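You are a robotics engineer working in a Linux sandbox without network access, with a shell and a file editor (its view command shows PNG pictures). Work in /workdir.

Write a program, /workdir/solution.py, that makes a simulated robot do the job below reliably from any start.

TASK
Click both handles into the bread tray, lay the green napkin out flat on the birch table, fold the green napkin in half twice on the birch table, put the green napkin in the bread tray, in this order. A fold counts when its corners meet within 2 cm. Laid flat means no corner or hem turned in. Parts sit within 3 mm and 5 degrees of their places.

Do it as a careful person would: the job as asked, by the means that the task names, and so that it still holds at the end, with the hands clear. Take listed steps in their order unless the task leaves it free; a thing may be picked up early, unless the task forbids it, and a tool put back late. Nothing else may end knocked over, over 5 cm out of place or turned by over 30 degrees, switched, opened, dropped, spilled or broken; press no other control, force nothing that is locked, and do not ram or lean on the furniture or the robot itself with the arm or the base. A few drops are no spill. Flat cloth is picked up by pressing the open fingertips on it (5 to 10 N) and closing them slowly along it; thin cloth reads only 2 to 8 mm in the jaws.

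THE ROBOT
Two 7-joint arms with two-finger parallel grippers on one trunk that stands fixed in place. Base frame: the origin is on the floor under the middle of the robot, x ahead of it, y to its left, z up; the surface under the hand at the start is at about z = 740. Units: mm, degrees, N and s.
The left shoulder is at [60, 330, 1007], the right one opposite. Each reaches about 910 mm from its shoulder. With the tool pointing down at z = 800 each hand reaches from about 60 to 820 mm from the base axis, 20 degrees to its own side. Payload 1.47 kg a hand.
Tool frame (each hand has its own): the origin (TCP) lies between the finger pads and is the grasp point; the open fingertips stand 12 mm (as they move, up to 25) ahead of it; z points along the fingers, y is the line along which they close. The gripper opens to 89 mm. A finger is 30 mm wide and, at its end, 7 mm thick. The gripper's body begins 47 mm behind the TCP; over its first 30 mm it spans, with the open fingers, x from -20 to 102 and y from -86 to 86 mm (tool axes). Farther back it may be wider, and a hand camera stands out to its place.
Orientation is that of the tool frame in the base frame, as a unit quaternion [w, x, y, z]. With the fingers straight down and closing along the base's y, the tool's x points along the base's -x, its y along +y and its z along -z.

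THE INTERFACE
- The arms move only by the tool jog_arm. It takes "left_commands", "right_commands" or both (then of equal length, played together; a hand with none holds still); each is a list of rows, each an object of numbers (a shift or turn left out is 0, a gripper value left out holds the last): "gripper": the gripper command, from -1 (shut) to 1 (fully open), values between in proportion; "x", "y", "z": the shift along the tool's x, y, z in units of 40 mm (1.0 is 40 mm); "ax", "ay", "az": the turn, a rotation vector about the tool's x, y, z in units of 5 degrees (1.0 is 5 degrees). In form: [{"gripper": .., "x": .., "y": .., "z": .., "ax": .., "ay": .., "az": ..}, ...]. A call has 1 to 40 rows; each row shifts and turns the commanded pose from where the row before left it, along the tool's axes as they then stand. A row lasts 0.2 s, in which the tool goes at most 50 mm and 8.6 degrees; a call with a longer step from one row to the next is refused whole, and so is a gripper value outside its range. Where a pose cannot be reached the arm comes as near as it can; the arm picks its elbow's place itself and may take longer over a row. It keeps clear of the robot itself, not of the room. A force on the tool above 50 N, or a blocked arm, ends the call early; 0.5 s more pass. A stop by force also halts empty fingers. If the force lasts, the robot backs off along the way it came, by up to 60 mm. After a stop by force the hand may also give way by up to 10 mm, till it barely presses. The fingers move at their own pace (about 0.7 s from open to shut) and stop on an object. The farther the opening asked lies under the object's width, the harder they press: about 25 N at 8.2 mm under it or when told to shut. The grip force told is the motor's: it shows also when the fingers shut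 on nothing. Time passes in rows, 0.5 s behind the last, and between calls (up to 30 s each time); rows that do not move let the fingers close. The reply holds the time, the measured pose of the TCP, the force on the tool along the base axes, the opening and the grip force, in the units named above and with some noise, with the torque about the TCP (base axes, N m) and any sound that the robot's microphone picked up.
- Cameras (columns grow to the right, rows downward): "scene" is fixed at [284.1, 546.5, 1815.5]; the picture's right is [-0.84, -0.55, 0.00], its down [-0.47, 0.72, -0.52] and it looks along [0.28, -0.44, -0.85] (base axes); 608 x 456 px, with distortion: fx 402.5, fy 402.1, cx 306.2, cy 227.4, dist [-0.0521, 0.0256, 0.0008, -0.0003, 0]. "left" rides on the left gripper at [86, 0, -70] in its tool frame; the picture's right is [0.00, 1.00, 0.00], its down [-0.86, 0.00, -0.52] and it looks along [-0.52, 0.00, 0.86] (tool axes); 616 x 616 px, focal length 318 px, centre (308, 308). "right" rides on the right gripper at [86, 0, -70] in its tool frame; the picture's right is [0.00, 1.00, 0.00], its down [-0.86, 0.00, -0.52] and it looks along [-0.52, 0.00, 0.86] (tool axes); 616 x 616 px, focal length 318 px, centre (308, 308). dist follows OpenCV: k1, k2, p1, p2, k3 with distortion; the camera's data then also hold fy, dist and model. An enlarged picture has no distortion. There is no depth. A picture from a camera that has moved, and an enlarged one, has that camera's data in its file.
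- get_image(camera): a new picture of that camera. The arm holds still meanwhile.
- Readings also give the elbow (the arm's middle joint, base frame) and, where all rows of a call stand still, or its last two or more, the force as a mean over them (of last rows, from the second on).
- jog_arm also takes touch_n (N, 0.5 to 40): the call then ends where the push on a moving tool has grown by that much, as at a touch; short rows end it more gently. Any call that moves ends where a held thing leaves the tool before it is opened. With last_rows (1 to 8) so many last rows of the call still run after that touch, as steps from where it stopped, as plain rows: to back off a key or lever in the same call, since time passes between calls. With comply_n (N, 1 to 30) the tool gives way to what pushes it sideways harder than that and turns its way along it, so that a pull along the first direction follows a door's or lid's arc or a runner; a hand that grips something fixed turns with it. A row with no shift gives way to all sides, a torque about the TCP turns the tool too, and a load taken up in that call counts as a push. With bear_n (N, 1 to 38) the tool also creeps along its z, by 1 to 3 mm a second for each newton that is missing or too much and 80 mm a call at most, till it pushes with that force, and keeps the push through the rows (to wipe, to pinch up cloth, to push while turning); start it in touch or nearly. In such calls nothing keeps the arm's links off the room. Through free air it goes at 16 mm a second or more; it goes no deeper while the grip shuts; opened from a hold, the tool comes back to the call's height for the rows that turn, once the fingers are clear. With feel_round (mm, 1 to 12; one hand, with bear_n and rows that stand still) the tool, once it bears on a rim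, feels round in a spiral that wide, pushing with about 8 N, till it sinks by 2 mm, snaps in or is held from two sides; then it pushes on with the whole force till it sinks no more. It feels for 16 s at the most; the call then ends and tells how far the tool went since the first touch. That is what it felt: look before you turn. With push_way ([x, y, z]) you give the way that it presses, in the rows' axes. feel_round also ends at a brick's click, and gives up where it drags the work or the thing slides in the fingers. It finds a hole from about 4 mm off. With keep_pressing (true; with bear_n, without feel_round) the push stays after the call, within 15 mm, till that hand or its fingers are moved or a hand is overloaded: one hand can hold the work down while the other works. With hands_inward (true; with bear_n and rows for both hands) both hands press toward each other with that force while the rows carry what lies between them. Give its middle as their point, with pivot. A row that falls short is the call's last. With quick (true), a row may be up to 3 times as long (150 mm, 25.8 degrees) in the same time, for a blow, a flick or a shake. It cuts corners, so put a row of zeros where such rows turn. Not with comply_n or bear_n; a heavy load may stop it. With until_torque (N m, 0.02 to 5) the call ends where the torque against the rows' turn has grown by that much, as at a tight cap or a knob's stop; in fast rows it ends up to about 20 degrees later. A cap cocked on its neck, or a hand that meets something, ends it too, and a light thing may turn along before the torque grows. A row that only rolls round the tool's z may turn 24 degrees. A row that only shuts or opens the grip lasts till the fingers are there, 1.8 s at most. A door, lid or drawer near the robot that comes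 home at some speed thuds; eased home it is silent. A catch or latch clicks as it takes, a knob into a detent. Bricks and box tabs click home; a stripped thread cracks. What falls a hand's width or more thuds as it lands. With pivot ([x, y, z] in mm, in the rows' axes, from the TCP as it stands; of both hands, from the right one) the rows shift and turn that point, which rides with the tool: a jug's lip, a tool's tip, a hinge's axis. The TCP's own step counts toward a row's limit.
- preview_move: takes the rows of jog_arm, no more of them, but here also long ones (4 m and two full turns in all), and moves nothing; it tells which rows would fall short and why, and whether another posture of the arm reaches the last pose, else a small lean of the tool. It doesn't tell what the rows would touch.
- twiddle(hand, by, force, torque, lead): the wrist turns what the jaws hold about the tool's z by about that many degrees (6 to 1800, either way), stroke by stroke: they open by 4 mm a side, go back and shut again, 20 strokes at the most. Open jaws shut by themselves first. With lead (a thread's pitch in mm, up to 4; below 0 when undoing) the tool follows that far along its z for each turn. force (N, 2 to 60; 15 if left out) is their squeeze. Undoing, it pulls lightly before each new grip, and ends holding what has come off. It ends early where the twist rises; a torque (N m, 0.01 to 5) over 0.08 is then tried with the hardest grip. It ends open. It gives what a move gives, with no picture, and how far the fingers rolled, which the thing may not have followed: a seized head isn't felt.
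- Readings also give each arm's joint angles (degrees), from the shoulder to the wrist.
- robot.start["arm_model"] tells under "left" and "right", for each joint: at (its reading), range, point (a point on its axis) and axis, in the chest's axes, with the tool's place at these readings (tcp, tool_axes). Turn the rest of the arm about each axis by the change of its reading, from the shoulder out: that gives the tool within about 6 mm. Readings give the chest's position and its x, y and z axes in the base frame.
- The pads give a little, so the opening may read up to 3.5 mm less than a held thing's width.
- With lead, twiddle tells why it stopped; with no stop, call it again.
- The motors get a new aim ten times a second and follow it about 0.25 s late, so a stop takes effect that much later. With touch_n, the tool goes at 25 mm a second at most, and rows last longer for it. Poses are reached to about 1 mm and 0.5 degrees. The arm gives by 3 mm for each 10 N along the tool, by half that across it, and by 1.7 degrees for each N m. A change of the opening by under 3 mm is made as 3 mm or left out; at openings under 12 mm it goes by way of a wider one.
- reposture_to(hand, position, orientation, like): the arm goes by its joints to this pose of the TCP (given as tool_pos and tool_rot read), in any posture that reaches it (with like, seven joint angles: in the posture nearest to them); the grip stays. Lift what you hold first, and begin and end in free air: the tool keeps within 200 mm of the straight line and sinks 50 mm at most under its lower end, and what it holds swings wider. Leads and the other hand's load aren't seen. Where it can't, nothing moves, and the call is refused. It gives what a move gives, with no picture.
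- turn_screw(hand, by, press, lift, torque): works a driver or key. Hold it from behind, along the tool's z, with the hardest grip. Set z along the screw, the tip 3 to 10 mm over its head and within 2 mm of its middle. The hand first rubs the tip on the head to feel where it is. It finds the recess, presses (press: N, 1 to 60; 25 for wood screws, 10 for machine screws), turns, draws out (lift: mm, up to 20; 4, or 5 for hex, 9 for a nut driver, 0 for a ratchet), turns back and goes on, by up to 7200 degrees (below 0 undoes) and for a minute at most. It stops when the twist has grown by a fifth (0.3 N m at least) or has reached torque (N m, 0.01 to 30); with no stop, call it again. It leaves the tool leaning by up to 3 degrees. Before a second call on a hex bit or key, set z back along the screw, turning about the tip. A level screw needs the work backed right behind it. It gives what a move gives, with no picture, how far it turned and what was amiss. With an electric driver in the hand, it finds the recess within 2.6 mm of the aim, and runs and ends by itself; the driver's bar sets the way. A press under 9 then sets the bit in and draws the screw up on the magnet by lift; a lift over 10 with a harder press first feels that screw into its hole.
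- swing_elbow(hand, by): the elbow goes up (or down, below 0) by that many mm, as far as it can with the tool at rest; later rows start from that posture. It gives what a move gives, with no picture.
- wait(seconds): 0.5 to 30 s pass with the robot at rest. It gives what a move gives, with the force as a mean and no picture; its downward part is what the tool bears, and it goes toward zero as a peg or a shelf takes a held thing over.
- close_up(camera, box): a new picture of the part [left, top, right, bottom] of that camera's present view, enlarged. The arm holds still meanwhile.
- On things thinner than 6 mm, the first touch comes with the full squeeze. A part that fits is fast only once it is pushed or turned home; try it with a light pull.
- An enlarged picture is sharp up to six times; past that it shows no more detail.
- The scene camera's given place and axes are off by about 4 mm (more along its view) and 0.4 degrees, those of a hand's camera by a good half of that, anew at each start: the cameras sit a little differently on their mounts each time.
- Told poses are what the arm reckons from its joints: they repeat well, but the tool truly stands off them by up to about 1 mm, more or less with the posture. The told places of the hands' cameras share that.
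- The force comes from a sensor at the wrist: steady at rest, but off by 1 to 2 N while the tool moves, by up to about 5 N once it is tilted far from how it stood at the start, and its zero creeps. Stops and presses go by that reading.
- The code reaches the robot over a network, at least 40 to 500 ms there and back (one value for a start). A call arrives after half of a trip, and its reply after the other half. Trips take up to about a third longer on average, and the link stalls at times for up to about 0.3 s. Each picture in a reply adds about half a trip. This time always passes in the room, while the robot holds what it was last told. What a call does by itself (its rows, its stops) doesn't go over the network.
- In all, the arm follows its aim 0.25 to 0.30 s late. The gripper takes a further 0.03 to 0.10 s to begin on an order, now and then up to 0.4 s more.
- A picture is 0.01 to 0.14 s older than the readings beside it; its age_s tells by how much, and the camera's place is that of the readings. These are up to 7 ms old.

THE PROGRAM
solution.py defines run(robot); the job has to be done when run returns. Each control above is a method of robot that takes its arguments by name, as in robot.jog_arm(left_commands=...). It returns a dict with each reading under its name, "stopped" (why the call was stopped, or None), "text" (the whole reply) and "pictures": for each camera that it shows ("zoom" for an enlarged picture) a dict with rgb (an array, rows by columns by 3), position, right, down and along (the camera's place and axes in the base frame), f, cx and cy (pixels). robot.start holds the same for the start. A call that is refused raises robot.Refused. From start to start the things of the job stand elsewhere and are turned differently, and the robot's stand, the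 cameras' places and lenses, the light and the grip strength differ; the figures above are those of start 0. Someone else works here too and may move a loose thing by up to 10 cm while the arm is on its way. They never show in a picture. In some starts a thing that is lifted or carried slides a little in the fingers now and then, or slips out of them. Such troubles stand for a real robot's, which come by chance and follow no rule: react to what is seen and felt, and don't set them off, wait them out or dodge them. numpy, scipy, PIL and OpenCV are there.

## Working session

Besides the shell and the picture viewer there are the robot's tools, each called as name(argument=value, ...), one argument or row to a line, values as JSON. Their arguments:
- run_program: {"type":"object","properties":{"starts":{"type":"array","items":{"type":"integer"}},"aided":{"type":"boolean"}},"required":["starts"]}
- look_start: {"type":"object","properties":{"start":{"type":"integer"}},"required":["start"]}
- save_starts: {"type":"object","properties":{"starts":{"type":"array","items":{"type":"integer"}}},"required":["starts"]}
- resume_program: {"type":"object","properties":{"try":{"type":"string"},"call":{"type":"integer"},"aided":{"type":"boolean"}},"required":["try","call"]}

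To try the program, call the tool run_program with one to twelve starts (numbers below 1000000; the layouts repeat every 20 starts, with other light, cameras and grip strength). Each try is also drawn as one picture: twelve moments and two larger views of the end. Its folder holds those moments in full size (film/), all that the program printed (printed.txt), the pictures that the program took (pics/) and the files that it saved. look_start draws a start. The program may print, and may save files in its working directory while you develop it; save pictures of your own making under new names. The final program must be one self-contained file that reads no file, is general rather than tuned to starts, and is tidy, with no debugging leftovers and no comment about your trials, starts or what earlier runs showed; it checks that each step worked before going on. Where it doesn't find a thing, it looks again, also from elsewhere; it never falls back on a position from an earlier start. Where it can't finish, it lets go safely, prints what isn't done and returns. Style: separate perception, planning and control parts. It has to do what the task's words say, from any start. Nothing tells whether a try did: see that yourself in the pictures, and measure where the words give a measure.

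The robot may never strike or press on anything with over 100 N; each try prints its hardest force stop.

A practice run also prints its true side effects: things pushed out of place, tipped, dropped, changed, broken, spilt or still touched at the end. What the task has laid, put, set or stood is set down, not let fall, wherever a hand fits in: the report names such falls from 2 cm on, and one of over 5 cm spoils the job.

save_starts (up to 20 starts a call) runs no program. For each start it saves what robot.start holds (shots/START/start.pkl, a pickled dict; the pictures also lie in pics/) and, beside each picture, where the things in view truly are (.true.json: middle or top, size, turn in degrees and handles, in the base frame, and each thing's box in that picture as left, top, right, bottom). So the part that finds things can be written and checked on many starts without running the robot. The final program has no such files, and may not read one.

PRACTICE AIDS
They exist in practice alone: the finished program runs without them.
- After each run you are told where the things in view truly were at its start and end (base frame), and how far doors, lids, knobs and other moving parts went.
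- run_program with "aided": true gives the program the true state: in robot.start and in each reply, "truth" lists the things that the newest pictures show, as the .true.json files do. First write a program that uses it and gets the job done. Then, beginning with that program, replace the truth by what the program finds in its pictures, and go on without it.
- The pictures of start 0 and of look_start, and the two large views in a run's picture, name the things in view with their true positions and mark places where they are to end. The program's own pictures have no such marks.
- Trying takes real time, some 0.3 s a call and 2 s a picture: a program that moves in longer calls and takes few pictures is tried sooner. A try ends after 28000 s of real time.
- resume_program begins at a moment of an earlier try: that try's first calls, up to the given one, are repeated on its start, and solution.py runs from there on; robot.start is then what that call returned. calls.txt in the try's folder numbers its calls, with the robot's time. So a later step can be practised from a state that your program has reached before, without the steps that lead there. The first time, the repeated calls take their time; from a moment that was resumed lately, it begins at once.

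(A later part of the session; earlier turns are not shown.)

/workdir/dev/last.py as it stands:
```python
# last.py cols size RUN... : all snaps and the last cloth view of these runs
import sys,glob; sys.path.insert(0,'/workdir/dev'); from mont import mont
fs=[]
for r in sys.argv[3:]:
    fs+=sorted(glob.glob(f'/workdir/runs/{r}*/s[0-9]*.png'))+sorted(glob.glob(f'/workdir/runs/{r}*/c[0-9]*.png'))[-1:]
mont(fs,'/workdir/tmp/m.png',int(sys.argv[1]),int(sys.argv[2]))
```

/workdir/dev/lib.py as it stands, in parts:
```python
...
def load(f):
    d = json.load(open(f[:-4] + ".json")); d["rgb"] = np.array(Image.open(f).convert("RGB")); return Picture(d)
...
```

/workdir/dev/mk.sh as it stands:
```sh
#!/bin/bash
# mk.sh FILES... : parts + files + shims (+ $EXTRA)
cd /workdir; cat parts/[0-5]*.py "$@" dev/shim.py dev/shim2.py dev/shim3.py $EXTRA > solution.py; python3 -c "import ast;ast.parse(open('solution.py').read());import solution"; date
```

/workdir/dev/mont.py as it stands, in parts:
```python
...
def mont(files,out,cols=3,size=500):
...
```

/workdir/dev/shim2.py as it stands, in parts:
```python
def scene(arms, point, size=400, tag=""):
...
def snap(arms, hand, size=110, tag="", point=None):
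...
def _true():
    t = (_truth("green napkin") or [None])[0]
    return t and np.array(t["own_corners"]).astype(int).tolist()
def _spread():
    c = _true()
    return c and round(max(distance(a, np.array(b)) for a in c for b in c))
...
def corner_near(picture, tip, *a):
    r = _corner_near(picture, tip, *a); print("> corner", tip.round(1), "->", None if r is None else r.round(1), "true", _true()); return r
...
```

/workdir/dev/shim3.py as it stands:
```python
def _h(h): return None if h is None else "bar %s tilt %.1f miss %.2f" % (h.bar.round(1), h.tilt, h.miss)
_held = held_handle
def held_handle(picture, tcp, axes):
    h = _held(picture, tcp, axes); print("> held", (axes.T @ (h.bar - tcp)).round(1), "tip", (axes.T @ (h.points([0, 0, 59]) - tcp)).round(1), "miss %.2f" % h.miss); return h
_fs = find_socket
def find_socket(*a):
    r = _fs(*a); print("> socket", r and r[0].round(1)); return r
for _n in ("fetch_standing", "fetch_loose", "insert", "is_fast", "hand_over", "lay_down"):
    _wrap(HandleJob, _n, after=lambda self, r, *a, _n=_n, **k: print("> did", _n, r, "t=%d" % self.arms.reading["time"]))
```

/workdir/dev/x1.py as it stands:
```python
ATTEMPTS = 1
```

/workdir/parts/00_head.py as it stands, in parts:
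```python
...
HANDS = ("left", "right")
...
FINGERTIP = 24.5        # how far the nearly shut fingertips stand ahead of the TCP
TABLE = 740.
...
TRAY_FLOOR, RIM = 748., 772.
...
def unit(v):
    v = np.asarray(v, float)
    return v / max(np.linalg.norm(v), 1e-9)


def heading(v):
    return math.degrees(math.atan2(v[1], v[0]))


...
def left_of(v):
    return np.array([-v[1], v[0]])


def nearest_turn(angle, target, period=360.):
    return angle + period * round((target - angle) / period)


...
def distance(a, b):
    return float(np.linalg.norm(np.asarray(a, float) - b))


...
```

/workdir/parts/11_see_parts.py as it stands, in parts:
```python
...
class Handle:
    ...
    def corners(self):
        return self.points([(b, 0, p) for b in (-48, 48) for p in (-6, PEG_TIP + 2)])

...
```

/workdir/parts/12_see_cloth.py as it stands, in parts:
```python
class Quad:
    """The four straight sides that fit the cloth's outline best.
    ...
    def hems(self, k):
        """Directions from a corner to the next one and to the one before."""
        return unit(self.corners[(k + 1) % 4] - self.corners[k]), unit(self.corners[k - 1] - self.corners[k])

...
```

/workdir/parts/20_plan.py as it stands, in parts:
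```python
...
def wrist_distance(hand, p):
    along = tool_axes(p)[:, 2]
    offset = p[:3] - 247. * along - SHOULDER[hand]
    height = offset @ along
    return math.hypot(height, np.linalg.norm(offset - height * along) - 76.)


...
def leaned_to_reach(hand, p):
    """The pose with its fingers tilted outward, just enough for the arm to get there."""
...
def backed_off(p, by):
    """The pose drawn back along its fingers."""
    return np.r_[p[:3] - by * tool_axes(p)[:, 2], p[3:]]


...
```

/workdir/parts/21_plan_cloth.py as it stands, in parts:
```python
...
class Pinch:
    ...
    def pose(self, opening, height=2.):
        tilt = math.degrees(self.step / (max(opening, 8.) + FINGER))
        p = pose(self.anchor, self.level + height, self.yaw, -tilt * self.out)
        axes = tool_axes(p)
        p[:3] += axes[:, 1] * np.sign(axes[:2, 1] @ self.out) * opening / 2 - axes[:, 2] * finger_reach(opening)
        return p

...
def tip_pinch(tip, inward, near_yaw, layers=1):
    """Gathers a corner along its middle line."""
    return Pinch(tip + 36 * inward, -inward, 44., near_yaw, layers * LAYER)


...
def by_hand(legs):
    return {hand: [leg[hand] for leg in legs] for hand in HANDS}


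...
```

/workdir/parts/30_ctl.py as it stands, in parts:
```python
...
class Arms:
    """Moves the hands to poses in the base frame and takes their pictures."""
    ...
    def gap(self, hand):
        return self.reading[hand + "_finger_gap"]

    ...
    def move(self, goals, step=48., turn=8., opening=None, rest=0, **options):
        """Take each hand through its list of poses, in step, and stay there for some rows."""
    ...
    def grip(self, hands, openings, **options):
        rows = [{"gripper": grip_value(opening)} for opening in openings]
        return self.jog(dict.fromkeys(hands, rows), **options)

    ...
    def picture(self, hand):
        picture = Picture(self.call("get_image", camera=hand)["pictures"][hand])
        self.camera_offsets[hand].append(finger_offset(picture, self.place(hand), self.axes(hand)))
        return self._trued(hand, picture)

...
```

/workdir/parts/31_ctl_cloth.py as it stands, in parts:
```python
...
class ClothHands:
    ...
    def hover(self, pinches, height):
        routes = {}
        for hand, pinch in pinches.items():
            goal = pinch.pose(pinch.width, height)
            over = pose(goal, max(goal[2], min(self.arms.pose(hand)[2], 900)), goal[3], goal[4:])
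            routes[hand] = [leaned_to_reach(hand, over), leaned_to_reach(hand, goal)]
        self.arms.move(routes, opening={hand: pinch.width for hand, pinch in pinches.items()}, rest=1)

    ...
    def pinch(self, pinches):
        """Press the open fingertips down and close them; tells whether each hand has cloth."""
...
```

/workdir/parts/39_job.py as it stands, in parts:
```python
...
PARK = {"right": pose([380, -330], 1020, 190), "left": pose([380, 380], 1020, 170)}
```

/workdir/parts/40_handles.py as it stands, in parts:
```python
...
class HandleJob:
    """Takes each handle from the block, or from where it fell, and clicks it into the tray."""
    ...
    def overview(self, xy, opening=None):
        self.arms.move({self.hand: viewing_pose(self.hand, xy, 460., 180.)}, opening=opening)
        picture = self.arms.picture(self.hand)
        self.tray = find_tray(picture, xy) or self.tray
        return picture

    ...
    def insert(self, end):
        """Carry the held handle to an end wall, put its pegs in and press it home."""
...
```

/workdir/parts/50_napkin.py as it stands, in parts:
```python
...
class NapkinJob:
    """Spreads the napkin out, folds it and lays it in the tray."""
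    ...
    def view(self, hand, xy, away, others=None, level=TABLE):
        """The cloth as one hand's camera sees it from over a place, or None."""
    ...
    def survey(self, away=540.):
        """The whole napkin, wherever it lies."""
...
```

View /workdir/tmp/m.png

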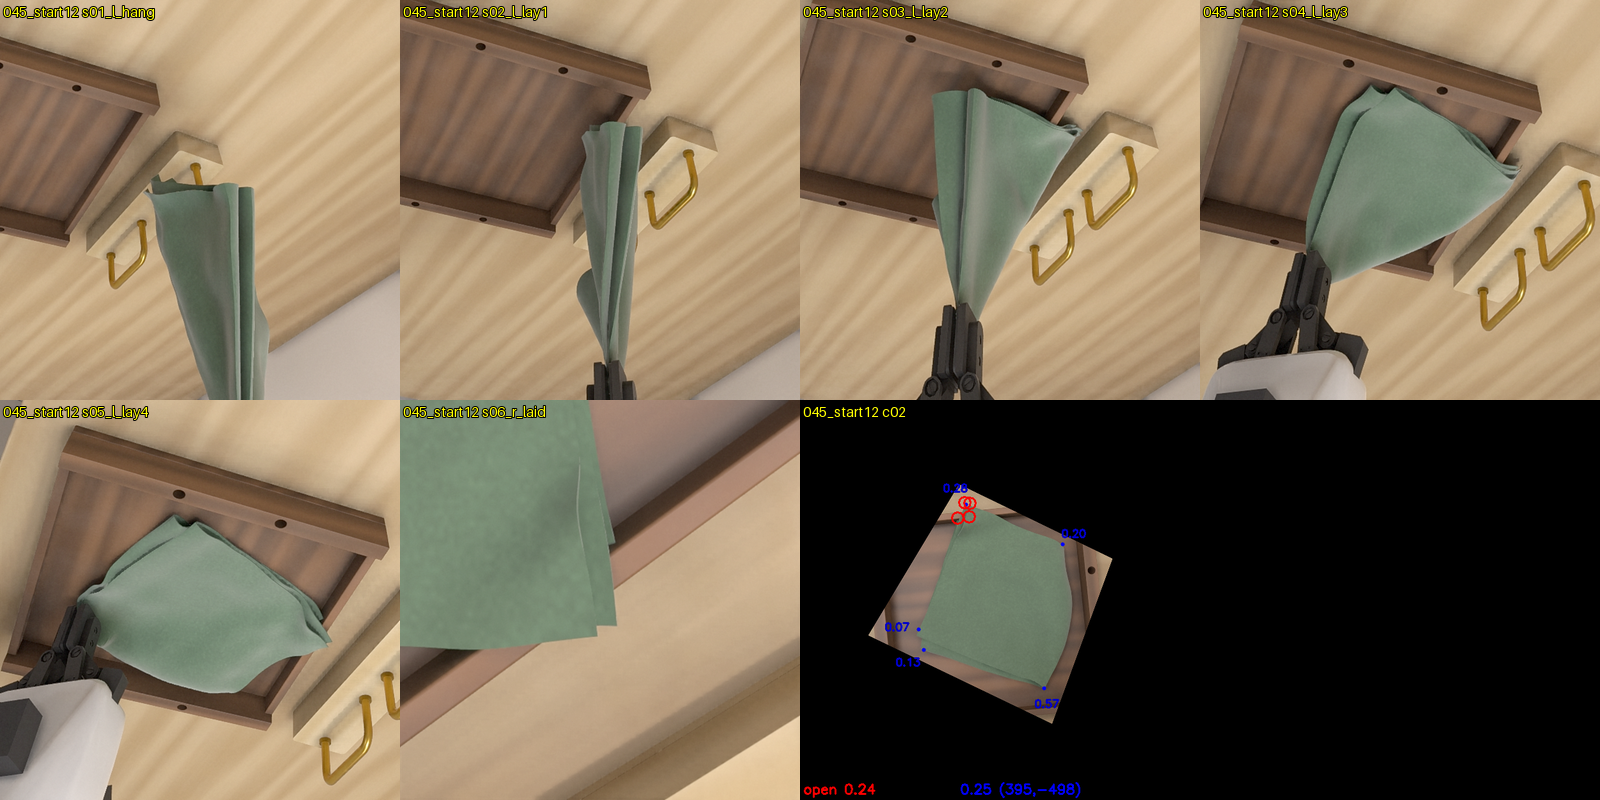

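```bash
cd /workdir && for r in 032 033 034 035 036 037 038; do echo "== $r"; cat runs/${r}_*/printed.txt | cut -c1-500; done; cat dev/e21.py; grep -E 'pinched|bear_n' runs/036_start12/log.txt | cut -c1-250
```

```text
== 032
real 95 s; ! [[651, 237, 755], [324, 246, 764], [308, 252, 741], [623, 224, 741]] 1.7
== 033
real 94 s; ! [[651, 237, 755], [375, 246, 809], [306, 252, 741], [624, 224, 741]] 10.7
== 034
real 82 s; ! [[651, 237, 755], [325, 248, 762], [305, 250, 741], [624, 224, 741]] 1.7
== 035
real 74 s; ! [[649, 239, 754], [325, 237, 779], [323, 248, 747], [622, 225, 741]] 2.9
== 036
real 236 s; ! pinch True 10.9 25.4 ! [[471, -406, 760], [471, -387, 763], [519, -309, 741], [546, -376, 741]]
== 037
real 219 s; ! pinch True 3.6 18.1 ! [[436, -371, 759], [421, -370, 749], [431, -367, 751], [441, -376, 749]]
== 038
real 105 s; ! before [[648, 245, 752], [645, 249, 741], [645, 253, 742], [650, 239, 742]] ! press8 [[649, 245, 752], [645, 249, 741], [646, 253, 742], [651, 239, 742]] ! press25 [[652, 244, 752], [649, 248, 741], [650, 252, 742], [654, 238, 742]] ! foot [[656, 242, 753], [653, 246, 741], [653, 251, 742], [658, 236, 742]]
def tilted(p, opening, h):
    return Pinch(p.anchor, p.out, p.width, p.near_yaw, math.degrees(math.asin(min(h / (opening + 7), .12)))).pose(opening)
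FL, HH, BEAR = 34, 1.55, 16
def run(robot):
    arms = Arms(robot); job = NapkinJob(arms); H = job.hands
    tip = np.array([296.4, 251.6]); hems = (np.array([0, -1.]), np.array([1., 0]))
    W = FL + 6
    p = Pinch(tip + 15 * hems[0] + FL * hems[1], -hems[1], W, 270., math.degrees(HH / (W + 7)))
    H.hover({"left": p}, 45)
    arms.move({"left": [p.pose(W, TABLE + 25), p.pose(W, TABLE + 4)]}, step=16, rest=1)
    pt = np.r_[tip + [22, 0], 748]
    ops = np.linspace(W, 4, 9)
    path = [tilted(p, o, HH) for o in ops]
    arms.jog({"left": [{}] * 7 + rows_along(path[:5], ops[1:5]) + [{}]}, bear_n=BEAR, keep_pressing=True)
    snap(arms, "left", 70, "half", pt)
    arms.jog({"left": rows_along(path[4:], ops[5:]) + [{}]}, bear_n=BEAR, keep_pressing=True)
    snap(arms, "left", 70, "slid", pt)
    arms.move({"left": arms.shifted("left", z=.5)}, opening=0, rest=3)
    snap(arms, "left", 70, "shut", pt)
    for k in range(2):
        if arms.gap("left") < 4: break
        arms.grip(["left"], [arms.gap("left") + 6])
        snap(arms, "left", 70, "eased", pt)
        arms.grip(["left"], [0])
        snap(arms, "left", 70, "shut", pt)
    arms.move({"left": p.pose(2, TABLE + 20)}, opening=0, rest=2, step=8)
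    snap(arms, "left", 80, "up", pt)
    print("!", _true(), arms.gap("left"))
    #9 t=275.8 jog_arm {'bear_n': 15.0} | r [489.3, 167.8, 767.1, 91.3, 10.3, 0.7] F[-8.6, -0.9, 14.2] M[-0.23, 0.32, -0.09] g12.0/13
> pinched True {'r': ([502.0, 162.0], -179, 10.9)}
> side pinched [[647, 249, 752], [646, 252, 741], [647, 256, 742], [652, 242, 742]]
```

```bash
cd /workdir && python3 - <<'E'
import json,glob
for s in range(20):
    f=glob.glob(f'shots/{s}/pics/*scene.true.json')
    if not f: continue
    T=json.load(open(f[0]))['things']
    print(s,[[round(v) for v in (t.get('middle_mm') or t.get('middle') or [0,0])[:2]] for t in T if t['name'] in('bread tray','handle block')][:3:2],end='; ')
print(T[0])
E
cat > dev/e27.py <<'E'
ROLL = 40.
STOPS = ((140, 985), (140, 912), (85, 908), (20, 868), (-40, 805), (-72, 775))
def look(arms, point, tag, size=340):
    scene(arms, np.array(point, float), size, tag); print("!", tag, _spread(), (np.array(_true()[1:]) - _true()[0]).tolist())
def tip_pose(hand, xy, z, yaw, lean):
    p = leaned_to_reach(hand, backed_off(pose(xy, z, yaw, lean), FINGERTIP))
    return backed_off(pose(xy, z, yaw, p[4:]), FINGERTIP)
def curtain(middle, z, along, spacing):
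    return {hand: tip_pose(hand, middle + side * spacing / 2 * along, z, nearest_turn(heading(along), yaw, 180), -side * ROLL * along)
            for hand, side, yaw in zip(HANDS, (1, -1), (90, 270))}
def run(robot):
    arms = Arms(robot); hj = HandleJob(arms); hj.overview([450, -410]); tray = hj.tray
    job = NapkinJob(arms, tray); H = job.hands
    job.last_seen = np.array([540., 165.])
    quad = Quad(job.survey(380.)); print("! start", _spread(), (np.array(_true()[1:]) - _true()[0]).tolist())
    along = unit(quad.corners[3] - quad.corners[0]); far = -left_of(along)
    P = {}
    for hand, k, yaw, side in (("left", 3, 45., 1), ("right", 0, 315., -1)):
        inward = unit(sum(quad.hems(k)))
        H.hover({hand: tip_pinch(quad.corners[k], inward, yaw)}, 50)
        tip = corner_near(arms.picture(hand), quad.corners[k], *quad.hems(k))
        P[hand] = pinch = tip_pinch(tip, inward, yaw, 4)
        print("! pinch", H.pinch({hand: pinch}), arms.gap(hand))
        snap(arms, hand, 110, "pinched")
        if hand == "left":
            arms.move({hand: tip_pose(hand, pinch.anchor, TABLE + 16, pinch.yaw, -side * ROLL * along)}, step=15, turn=6)
    mid = (P["left"].anchor + P["right"].anchor) / 2; sp = distance(P["left"].anchor, P["right"].anchor) - 4
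    arms.move(by_hand([curtain(mid + a * far, z, along, sp) for a, z in ((5, 790), (40, 860), (60, 985))]), step=20, turn=6, rest=2)
    look(arms, np.r_[mid + 60 * far, 900], "hang")
    far = -left_of(tray.along)
    legs = [curtain(tray.middle + a * far + 15 * tray.along, z, tray.along, sp) for a, z in STOPS]
    print("! reach", [round(wrist_distance("left", l["left"])) for l in legs], legs[1]["left"].round())
    arms.move(legs[0], step=30, rest=3); look(arms, np.r_[tray.middle + 100 * far, 880], "over")
    arms.move(by_hand(legs[1:3]), step=16, rest=1); look(arms, np.r_[tray.middle + 80 * far, 830], "comb")
    arms.move(by_hand(legs[3:]), step=16, rest=1); look(arms, np.r_[tray.middle, 780], "down")
    arms.grip(HANDS, [10, 26])
    arms.move({h: [backed_off(arms.pose(h), 40), backed_off(arms.pose(h), 60) + [0, 0, 120, 0, 0, 0]] for h in HANDS}, step=25)
    cloth = job.view("right", tray.middle, 380., {"left": PARK["left"]}, level=TRAY_FLOOR + 2); print("! laid", _spread(), (np.array(_true()[1:]) - _true()[0]).tolist())
    c = np.array(_true()).mean(0); snap(arms, "right", 110, "laid", c)
E
EXTRA=dev/x1.py bash dev/mk.sh dev/e27.py
```

```text
0 [[0, 0], [0, 0]]; 1 [[0, 0], [0, 0]]; 2 [[0, 0]]; 3 [[0, 0]]; 4 [[0, 0], [0, 0]]; 5 [[0, 0]]; 6 [[0, 0], [0, 0]]; 7 [[0, 0], [0, 0]]; 8 [[0, 0], [0, 0]]; 9 [[0, 0], [0, 0]]; 10 [[0, 0], [0, 0]]; 11 [[0, 0]]; 12 [[0, 0], [0, 0]]; 13 [[0, 0]]; 14 [[0, 0], [0, 0]]; 15 [[0, 0], [0, 0]]; 16 [[0, 0]]; 17 [[0, 0], [0, 0]]; 18 [[0, 0], [0, 0]]; 19 [[0, 0]]; {'name': 'bread tray', 'centre': [417.0, -389.0, 756.0], 'size': [272.0, 256.0, 32.0], 'yaw': -97.0, 'tilt': 0, 'foot_top_z': [740.0, 772.0], 'box': [373, 130, 492, 232]}
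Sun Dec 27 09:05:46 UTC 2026
```

resume_program(
  try="031_start12",
  call=136,
  aided=true,
)

```text
start 12: the program ran to its end; ended at 314 s after 35 calls; force stops 0; side effects: none; picture: runs/046_start12/film.png
truly, at the start (base frame, mm): bread tray middle [379.0, -484.0, 756.0], turned -84.0 degrees; brass handle middle [583.0, -563.0, 779.0], turned -179.0 degrees; brass handle middle [581.0, -443.0, 779.0], turned -179.0 degrees; green napkin middle [462.0, 168.0, 761.0], its own corners [[370.0, 119.0, 741.0], [414.0, 233.0, 741.0], [447.0, 192.0, 771.0], [514.0, 76.0, 741.0]], 21% lying open; birch table top [596.0, -430.0, 740.0], turned -90.0 degrees; bread tray top [379.0, -484.0, 748.0], turned -84.0 degrees; handle block middle [582.0, -503.0, 753.0], turned -89.0 degrees
truly, at the end (base frame, mm): bread tray middle [379.0, -484.0, 756.0], turned -84.0 degrees; brass handle middle [583.0, -563.0, 779.0], turned -179.0 degrees; brass handle middle [581.0, -443.0, 779.0], turned -179.0 degrees; green napkin middle [356.0, -467.0, 752.0], its own corners [[425.0, -366.0, 759.0], [400.0, -375.0, 749.0], [428.0, -368.0, 749.0], [433.0, -375.0, 749.0]], 25% lying open; birch table top [596.0, -430.0, 740.0], turned -90.0 degrees; bread tray top [379.0, -484.0, 748.0], turned -84.0 degrees; handle block middle [582.0, -503.0, 753.0], turned -89.0 degrees
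real 311 s; ! start 15 [[-3, 4, -11], [-3, 8, -10], [2, -6, -10]] ! pinch True 3.1 ! pinch True 2.9 ! hang 24 [[-20, -14, -1], [-18, 1, -2], [-16, -9, -3]] ! reach [636, 635, 608, 577, 558, 553] [ 507. -372.  931.   96.    4.  -40.] ! over 26 [[-17, -19, 1], [-17, -2, 0], [-15, -12, -1]] ! comb 24 [[-16, -18, -1], [-18, 0, -2], [-15, -12, -4]] ! down 33 [[-25, -9, -9], [3, -1, -9], [8, -9, -9]] ! laid 33 [[-25, -9, -10], [3, -2, -10], [8, -9, -10]]
```

```bash
cd /workdir && python3 dev/last.py 4 400 046; grep -E '^    #' runs/046_start12/log.txt | sed 's/M\[[^]]*\]//g' | cut -c1-330 | tail -22
```

```text
    #1 t=261.1 jog_arm  | r [384.6, -410.1, 1110.6, 179.7, 14.7, -0.0] F[0.2, -0.2, -0.1]  g49.9/0
    #3 t=262.8 jog_arm  | l [479.1, 186.9, 1030.1, 160.9, 14.4, -5.2] F[1.0, 0.5, 1.1]  g88.4/0 | r [380.3, -329.6, 1019.4, 190.1, 0.0, -0.5] F[-0.1, 0.5, -0.3]  g49.9/0
    #6 t=267.4 jog_arm  | l [479.6, 241.6, 812.3, 44.7, 0.2, -0.5] F[0.3, -0.2, 0.6]  g43.9/0
    #8 t=269.2 jog_arm  | l [489.4, 247.0, 766.6, 44.7, 2.4, -2.2] F[0.3, 0.0, 0.8]  g43.9/0
    #9 t=272.4 jog_arm {'bear_n': 11.0} | l [500.5, 237.8, 766.5, 44.8, 7.8, -7.7] F[-3.8, 2.9, 12.8]  g8.8/2
    #10 t=273.6 jog_arm  | l [500.8, 237.3, 766.7, 44.8, 7.9, -7.8] F[0.4, 1.0, 3.8]  g8.3/1
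    #11 t=274.6 jog_arm  | l [500.5, 236.5, 766.8, 44.9, 8.1, -7.8] F[1.1, 0.4, 4.4]  g3.1/18
    #13 t=276.6 jog_arm  | l [505.7, 245.6, 773.9, 44.3, -1.5, -40.0] F[1.3, -0.1, 0.9]  g3.1/17
    #14 t=281.0 jog_arm  | r [475.1, 83.0, 813.0, 314.4, 0.7, 0.7] F[-0.1, -0.1, -0.2]  g43.9/0
    #16 t=282.8 jog_arm  | r [481.0, 78.6, 767.0, 314.4, 2.4, 2.5] F[-0.3, 0.0, -0.3]  g43.9/0
    #17 t=286.0 jog_arm {'bear_n': 11.0} | r [491.0, 88.6, 766.3, 314.6, 8.1, 7.8] F[-4.1, -4.6, 10.8]  g8.3/2
    #18 t=287.2 jog_arm  | r [491.1, 88.6, 766.4, 314.6, 8.1, 7.8] F[-2.0, -2.3, 5.4]  g8.1/1
    #19 t=288.2 jog_arm  | r [491.6, 90.0, 766.2, 314.6, 8.4, 8.1] F[-0.8, -0.7, 4.6]  g2.9/20
    #21 t=293.6 jog_arm  | l [564.8, 242.9, 1004.4, 87.9, -1.5, -40.3] F[1.0, -0.3, 1.0]  g3.1/17 | r [559.9, 78.0, 1001.2, 267.9, 1.2, 39.7] F[-0.4, -0.1, 0.1]  g2.9/18
    #24 t=299.3 jog_arm  | l [508.2, -371.9, 1001.2, 95.9, 5.7, -42.2] F[1.6, 0.1, 1.1]  g3.1/17 | r [524.0, -534.3, 1002.7, 275.8, -4.4, 40.2] F[-0.5, -0.4, -0.2]  g2.9/19
    #26 t=302.0 jog_arm  | l [452.5, -378.2, 926.8, 96.3, 4.5, -39.7] F[1.3, 0.0, 1.0]  g3.1/17 | r [470.1, -540.2, 926.5, 276.0, -4.2, 39.5] F[-0.3, 0.0, -0.2]  g2.9/18
    #28 t=305.9 jog_arm  | l [296.7, -394.3, 794.5, 95.9, 3.8, -39.5] F[1.4, 0.3, 1.2]  g3.1/17 | r [314.2, -556.3, 793.9, 276.0, -4.2, 39.5] F[-0.3, -0.2, -0.1]  g2.9/18
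    #30 t=307.5 jog_arm  | l [296.4, -394.3, 794.3, 95.9, 3.8, -39.5] F[1.5, 0.2, 0.9]  g26.0/0 | r [314.0, -556.7, 794.0, 276.2, -4.2, 39.6] F[-0.2, -0.1, -0.2]  g26.0/0
    #31 t=309.7 jog_arm  | l [292.4, -355.2, 959.3, 95.9, 3.9, -39.6] F[1.3, 0.1, 0.8]  g26.0/0 | r [317.9, -594.9, 960.0, 276.2, -4.2, 39.4] F[-0.4, -0.1, -0.5]  g26.0/0
    #32 t=313.9 jog_arm  | l [378.4, 380.7, 1018.4, 170.0, -0.0, -0.3] F[-0.1, -0.4, 0.6]  g26.0/0 | r [319.4, -455.1, 1030.7, 154.0, 13.7, -6.5] F[-0.2, -0.2, -0.3]  g88.9/0
```

View /workdir/tmp/m.png

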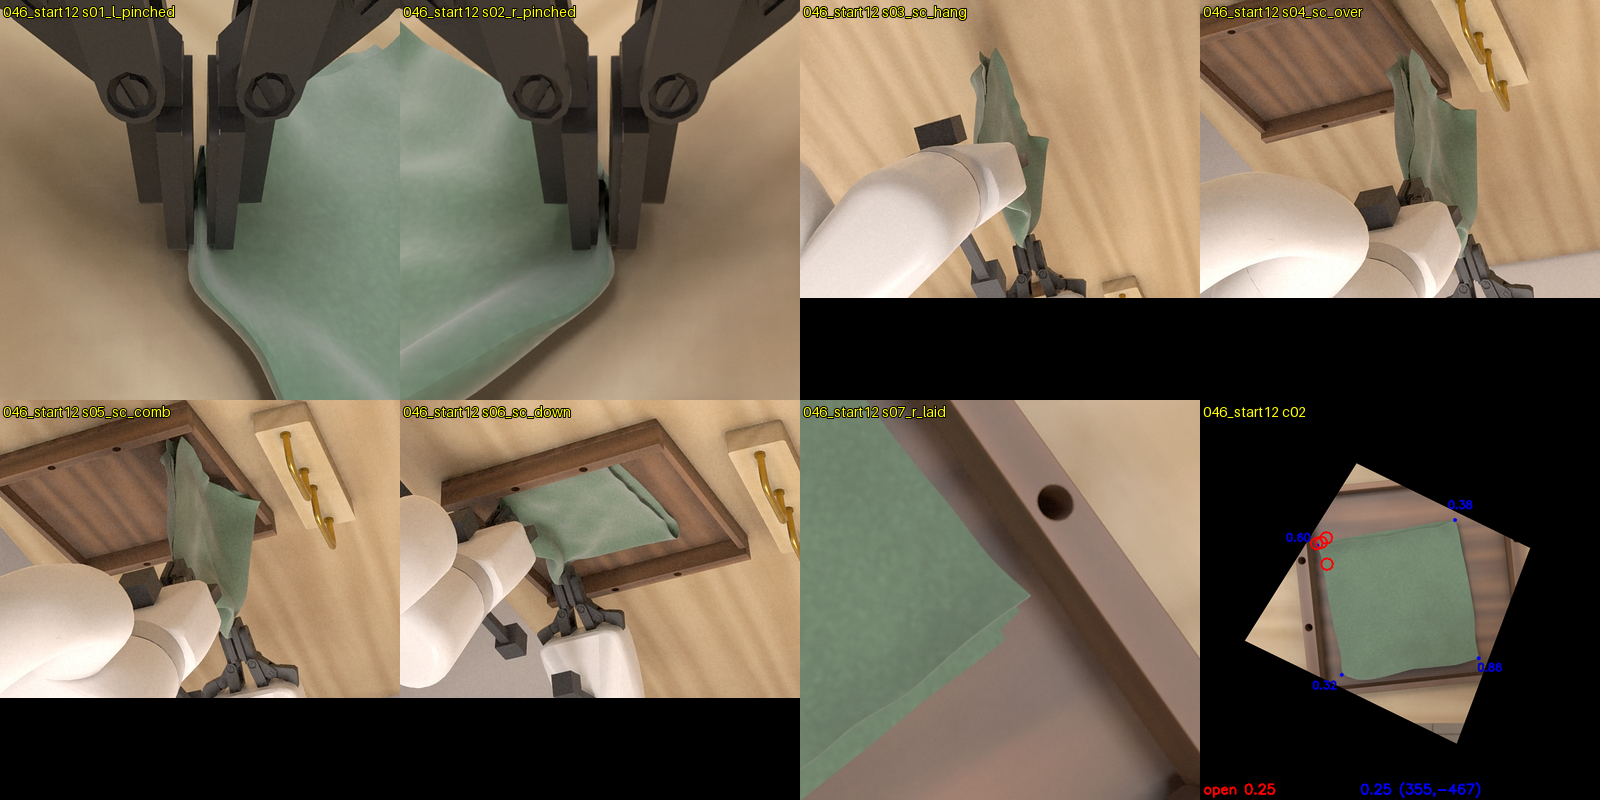

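```bash
cd /workdir && sed -i 's/^ROLL = 40\./ROLL = 34./; s/^STOPS = .*/STOPS = ((140, 985), (140, 888), (70, 878), (0, 842), (-45, 802), (-72, 776))/; s/ + 15 \* tray.along//' dev/e27.py && sed -i 's/        snap(arms, hand, 110, "pinched")//' dev/e27.py && EXTRA=dev/x1.py bash dev/mk.sh dev/e27.py; python3 - <<'E'
import json,glob
for s in range(20):
    T=[t for f in glob.glob(f'/workdir/shots/{s}/pics/*.true.json') for t in json.load(open(f))['things']]
    print(s,[next((t['centre'][:2] for t in T if t['name']==n and 'centre' in t),None) for n in ('bread tray','handle block')],end='; ')
E
```

```text
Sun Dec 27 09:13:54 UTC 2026
0 [[411.0, -391.0], [631.0, -397.0]]; 1 [[364.0, -325.0], [566.0, -334.0]]; 2 [[408.0, -388.0], None]; 3 [[419.0, -475.0], None]; 4 [[387.0, -450.0], [566.0, -435.0]]; 5 [[371.0, -448.0], None]; 6 [[365.0, -438.0], [557.0, -443.0]]; 7 [[359.0, -350.0], [573.0, -351.0]]; 8 [[389.0, -426.0], [583.0, -436.0]]; 9 [[356.0, -317.0], [576.0, -349.0]]; 10 [[424.0, -365.0], [635.0, -379.0]]; 11 [[415.0, -474.0], None]; 12 [[379.0, -484.0], [582.0, -503.0]]; 13 [[417.0, -434.0], None]; 14 [[388.0, -451.0], [584.0, -450.0]]; 15 [[423.0, -367.0], [616.0, -385.0]]; 16 [[377.0, -364.0], None]; 17 [[361.0, -442.0], [557.0, -447.0]]; 18 [[364.0, -324.0], [566.0, -342.0]]; 19 [[417.0, -389.0], None]; 
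```

resume_program(
  try="031_start12",
  call=136,
  aided=true,
)

```text
start 12: the program ran to its end; ended at 319 s after 33 calls; force stops 0; side effects: none; picture: runs/047_start12/film.png
truly, at the start (base frame, mm): bread tray middle [379.0, -484.0, 756.0], turned -84.0 degrees; brass handle middle [583.0, -563.0, 779.0], turned -179.0 degrees; brass handle middle [581.0, -443.0, 779.0], turned -179.0 degrees; green napkin middle [462.0, 168.0, 761.0], its own corners [[370.0, 119.0, 741.0], [414.0, 233.0, 741.0], [447.0, 192.0, 771.0], [514.0, 76.0, 741.0]], 21% lying open; birch table top [596.0, -430.0, 740.0], turned -90.0 degrees; bread tray top [379.0, -484.0, 748.0], turned -84.0 degrees; handle block middle [582.0, -503.0, 753.0], turned -89.0 degrees
truly, at the end (base frame, mm): bread tray middle [379.0, -484.0, 756.0], turned -84.0 degrees; brass handle middle [583.0, -563.0, 779.0], turned -179.0 degrees; brass handle middle [581.0, -443.0, 779.0], turned -179.0 degrees; green napkin middle [362.0, -479.0, 751.0], its own corners [[427.0, -377.0, 760.0], [424.0, -386.0, 749.0], [435.0, -383.0, 749.0], [435.0, -384.0, 750.0]], 26% lying open; birch table top [596.0, -430.0, 740.0], turned -90.0 degrees; bread tray top [379.0, -484.0, 748.0], turned -84.0 degrees; handle block middle [582.0, -503.0, 753.0], turned -89.0 degrees
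real 312 s; ! start 15 [[-3, 4, -11], [-3, 8, -10], [2, -6, -10]] ! pinch True 3.6 ! pinch True 3.1 ! hang 21 [[-17, -13, -1], [-17, -4, -4], [-14, -15, -4]] ! reach [632, 633, 630, 602, 588, 582] [ 507. -387.  906.   96.    8.  -41.] ! over 24 [[-16, -18, 2], [-10, -10, -1], [-14, -20, -2]] ! comb 38 [[-28, -26, 0], [-9, -19, -3], [-6, -13, -11]] ! down 15 [[-4, -10, -10], [7, -6, -10], [7, -8, -9]] ! laid 15 [[-3, -9, -11], [8, -6, -11], [8, -7, -10]]
```

```bash
cd /workdir && python3 dev/last.py 3 460 047; for s in 3 5; do echo start $s; grep -E '^(q |> (relay|iron|shake|pinched)|c[0-9])' runs/040_start$s/log.txt | sed -E 's/^c([0-9]+) \w+ area ([0-9.]+) true.*/c\1 \2/; s/^q +t=([0-9]+) .*\]\] /t\1 /; s/\(\[[^]]*\], -?[0-9]+, //g; s/> pinched//; s/ +/ /g; s/\. / /g; s/\.\]/]/g' | tr '\n' ' ' | sed 's/ c\([0-9]\)/\nc\1/g' | cut -c1-220; echo; done
```

```text
start 3
c01 0.23 t74 sides [281 129 86 217] gaps [ 63 -10 -7 -5] waves [72 26 47 32] cr [212 45 46 80] bulge 272
c02 0.23 t76 sides [283 122 90 227] gaps [ 72 -14 -6 -6] waves [68 36 47 30] cr [206 64 84 95] bulge 267 > shake_out  True {'l': 2.5)}
c03 0.30 t109 sides [238 275 318 288] gaps [ 6 75 0 113] waves [ 14 116 123 26] cr [ 19 27 20 218] bulge 219  True {'r': 1.9)}
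c04 0.38 t147 sides [224 145 235 387] gaps [18 0 11 4] waves [ 5 89 98 107] cr [ 47 30 46 214] bulge 80  True {'l': 1.9)}
c05 0.98 t178 sides [342 349 351 349] gaps [ 4 -1 4 4] waves [2 4 1 2] cr [16 21 19 21] bulge 19 > relay 1.0 pair 1.38 0 1  True {'l': 1.9), 'r': 1.9)}
c06 0.95 t224 sides [329 350 335 349] gaps [ 4 -2 -2 8] waves [2 2 1 2] cr [22 21 17 23] bulge 29 > relay -1.0 pair 0.95 0 -1  True {'l': 1.9), 'r': 1.9)}
c07 0.92 t270 sides [321 342 323 354] gaps [ 4 -4 -4 7] waves [2 4 1 2] cr [19 20 17 19] bulge 21 > relay 1.0 pair 1.03 0 1  True {'l': 1.9), 'r': 1.9)}
c08 0.95 t314 sides [335 352 329 349] gaps [ 5 2 1 10] waves [1 1 2 6] cr [20 20 18 36] bulge 30 > relay 1.0 pair 0.89 2 1  True {'l': 6.8), 'r': 1.9)}
c09 0.94 t362 sides [332 352 333 349] gaps [ 4 2 2 17] waves [ 1 1 2 10] cr [24 20 17 40] bulge 29 > relay -1.0 pair 0.73 -3 -1  True {'l': 1.9), 'r': 3.1)}
c10 0.94 t401 sides [327 347 325 353] gaps [ 4 -1 -2 7] waves [2 9 1 2] cr [19 19 18 21] bulge 19 > relay 1.0 pair 0.94 0 1  True {'l': 1.9), 'r': 1.9)}
c11 0.94 t439 sides [330 349 333 349] gaps [ 4 3 -1 14] waves [2 1 2 9] cr [24 19 18 52] bulge 27 > relay -1.0 pair 0.78 0 -1  True {'l': 1.9), 'r': 3.1)}
c12 0.93 t480 sides [326 349 323 354] gaps [ 4 -1 -2 8] waves [1 8 1 2] cr [19 19 16 23] bulge 19 > relay 1.0 pair 0.80 0 1  True {'l': 1.9), 'r': 1.9)}
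c13 0.95 t525 sides [333 352 333 348] gaps [ 4 3 4 15] waves [1 2 1 9] cr [23 19 26 37] bulge 26 > relay -1.0 pair 0.69 0 -1  True {'l': 1.9), 'r': 3.1)}
c14 0.94 t572 sides [322 349 330 353] gaps [ 3 -2 6 8] waves [ 1 11 1 2] cr [20 19 17 27] bulge 19 > relay -1.0 pair 0.91 91 -1  True {'l': 4.3), 'r': 1.9)}
c15 0.98 t633 sides [348 332 348 359] gaps [ 7 3 -1 20] waves [1 3 3 0] cr [18 24 19 22] bulge 18 > relay -1.0 pair 0.84 0 -1  True {'l': 8.7), 'r': 1.9)}
c16 0.98 t685 sides [349 333 348 360] gaps [ 7 2 -5 19] waves [0 3 3 0] cr [17 24 18 22] bulge 18 > relay -1.0 pair 0.70 89 -1  True {'l': 1.9), 'r': 1.9)}
c17 0.98 t733 sides [348 350 347 348] gaps [14 10 3 4] waves [2 6 2 2] cr [23 25 18 22] bulge 26 > iron_corners [0, 1]
c18 1.00 t764 sides [349 352 352 348] gaps [ 1 -1 3 3] waves [2 1 2 1] cr [21 19 16 23] bulge 18  True {'l': 2.5), 'r': 1.9)}
c19 0.50 t806 sides [356 174 351 175] gaps [4 4 0 3] waves [2 2 2 1] cr [16 21 19 24] bulge 20  True {'l': 9.9), 'r': 3.1)}
c20 0.26 t849 sides [181 175 177 175] gaps [2 4 3 0] waves [0 1 2 1] cr [23 67 22 97] bulge 141 

start 5
c01 0.26 t76 sides [255 160 149 171] gaps [ 7 9 3 19] waves [11 7 47 22] cr [121 40 40 230] bulge 245
c02 0.26 t78 sides [251 158 157 170] gaps [ 3 8 3 25] waves [13 8 46 59] cr [159 48 33 202] bulge 233 > shake_out  True {'l': 2.8)}
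c03 0.26 t103 sides [451 567 360 469] gaps [ -1 305 7 225] waves [95 32 31 26] cr [ 18 0 100 0] bulge 169  True {'r': 1.8)}
c04 0.41 t141 sides [232 119 241 456] gaps [ 8 0 -0 47] waves [ 1 61 9 110] cr [ 79 18 18 123] bulge 93  True {'l': 2.1)}
c05 0.92 t177 sides [327 326 347 351] gaps [21 -6 9 9] waves [1 4 3 1] cr [46 63 16 16] bulge 19 > relay 1.0 pair 0.46 1 1  True {'l': 1.8), 'r': 1.8)}
c06 0.95 t230 sides [319 343 360 352] gaps [ 7 -0 14 5] waves [2 8 1 1] cr [28 17 16 15] bulge 17 > relay -1.0 pair 1.04 1 -1  True {'l': 2.1), 'r': 2.4)}
c07 0.93 t277 sides [308 346 362 347] gaps [11 2 21 4] waves [1 9 1 1] cr [28 16 14 16] bulge 17 > relay 1.0 pair 0.73 -7 1  True {'l': 1.8), 'r': 2.1)}
c08 0.97 t314 sides [339 352 346 347] gaps [ 5 16 30 1] waves [3 7 1 5] cr [18 17 14 17] bulge 17 > relay 1.0 pair 1.23 2 1  True {'l': 1.8), 'r': 2.1)}
c09 0.91 t359 sides [320 352 318 347] gaps [ 1 1 2 -1] waves [3 2 1 5] cr [18 17 15 15] bulge 17 > relay -1.0 pair 0.53 94 -1  True {'l': 2.1), 'r': 2.1)}
c10 0.97 t407 sides [343 347 350 347] gaps [-1 5 9 28] waves [ 1 2 20 2] cr [15 17 15 15] bulge 17 > relay -1.0 pair 1.18 86 -1  True {'l': 1.8), 'r': 1.8)}
c11 0.92 t460 sides [321 344 323 352] gaps [ 3 -1 -0 -1] waves [1 2 0 2] cr [16 17 16 25] bulge 17 > relay -1.0 pair 0.73 93 -1  True {'l': 2.1), 'r': 1.8)}
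c12 0.98 t509 sides [350 348 344 352] gaps [10 30 0 10] waves [8 4 1 2] cr [17 15 16 25] bulge 17 > relay -1.0 pair 0.55 2 -1  True {'l': 2.1), 'r': 2.1)}
c13 0.98 t558 sides [350 350 345 351] gaps [11 30 1 12] waves [3 3 1 2] cr [18 15 16 25] bulge 17 > relay 1.0 pair 0.45 0 1  True {'l': 2.1), 'r': 2.1)}
c14 0.99 t604 sides [346 352 347 349] gaps [ 5 29 2 3] waves [2 3 1 1] cr [16 16 16 18] bulge 17 > iron_corners [1]
c15 0.99 t620 sides [352 350 344 351] gaps [ 5 27 4 3] waves [3 2 1 1] cr [15 15 16 18] bulge 17 > relay 1.0 pair 0.53 0 -1  True {'l': 2.1), 'r': 2.1)}
c16 0.99 t665 sides [346 352 351 347] gaps [25 8 19 5] waves [2 1 1 4] cr [50 19 15 17] bulge 17 > relay -1.0 pair 0.34 5 -1  True {'l': 2.1), 'r': 1.8)}
c17 0.98 t712 sides [346 344 349 354] gaps [30 -2 19 6] waves [2 3 1 2] cr [43 17 15 19] bulge 17 > iron_corners [0, 2, 3]
c18 0.99 t746 sides [346 349 351 354] gaps [28 -0 18 1] waves [2 1 1 4] cr [81 17 15 15] bulge 17 > relay 1.0 pair 0.38 96 -1  True {'l': 1.8), 'r': 2.1)}
c19 0.99 t793 sides [349 353 349 346] gaps [24 -1 20 2] waves [9 1 1 3] cr [44 16 35 24] bulge 17 > relay -1.0 pair 0.51 0 -1  True {'l': 2.1), 'r': 2.1)}
c20 0.97 t838 sides [348 349 340 353] gaps [20 0 17 7] waves [6 6 2 2] cr [31 17 17 22] bulge 17 > relay -1.0 pair 0.38 98 -1  True {'l': 2.1), 'r': 2.1)}
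c21 0.98 t887 sides [344 350 344 349] gaps [ 4 17 3 16] waves [3 8 2 1] cr [17 15 15 19] bulge 17 > iron_corners [1, 3]
c22 0.99 t916 sides [347 349 349 350] gaps [ 4 15 0 13] waves [2 3 3 1] cr [17 15 16 18] bulge 17 > relay -1.0 pair 0.35 -1 1  True {'l': 2.1), 'r': 2.1)}
c23 0.99 t961 sides [347 346 347 355] gaps [14 -0 14 4] waves [1 3 1 1] cr [20 17 15 22] bulge 17 > iron_corners [0, 2] 
```

```bash
cd /workdir && python3 - <<'E'
import sys,glob; sys.path.insert(0,'/workdir/dev'); from mont import mont
fs=sorted(glob.glob('runs/047_*/s0[3-9]*.png'))+glob.glob('runs/047_*/c02.png')+[f'runs/040_start3/c{k:02d}.png' for k in (5,6,7,9)]+[f'runs/040_start5/c{k:02d}.png' for k in (9,14,15,19)]
mont(fs,'/workdir/tmp/m.png',4,420)
E
for k in 05 06 07 08 09; do grep "^c$k" runs/040_start3/log.txt | cut -c1-130; done;  for k in 09 14 15 19; do grep "^c$k" runs/040_start5/log.txt | cut -c1-130; done
```

```text
c05 left area 0.98 true [[281, 264, 741], [277, -87, 741], [619, -95, 741], [626, 249, 755]] 0.97
c06 left area 0.95 true [[292, 257, 741], [292, -94, 741], [610, -99, 741], [624, 242, 741]] 0.95
c07 left area 0.92 true [[295, 262, 741], [293, -93, 741], [591, -96, 741], [608, 239, 740]] 0.9
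c08 left area 0.95 true [[314, 255, 741], [290, -92, 741], [609, -97, 741], [624, 244, 741]] 0.93
c09 left area 0.94 true [[298, 257, 741], [292, -89, 741], [608, -76, 741], [602, 265, 741]] 0.94
c09 left area 0.91 true [[304, 251, 748], [596, 218, 741], [605, -124, 741], [291, -94, 751]] 0.9
c14 left area 0.99 true [[636, 262, 756], [606, -40, 741], [293, -89, 741], [289, 251, 755]] 0.97
c15 left area 0.99 true [[672, 226, 757], [639, -75, 741], [327, -121, 741], [326, 224, 755]] 0.99
c19 left area 0.99 true [[608, -127, 750], [273, -89, 741], [276, 243, 741], [602, 210, 759]] 0.98
```

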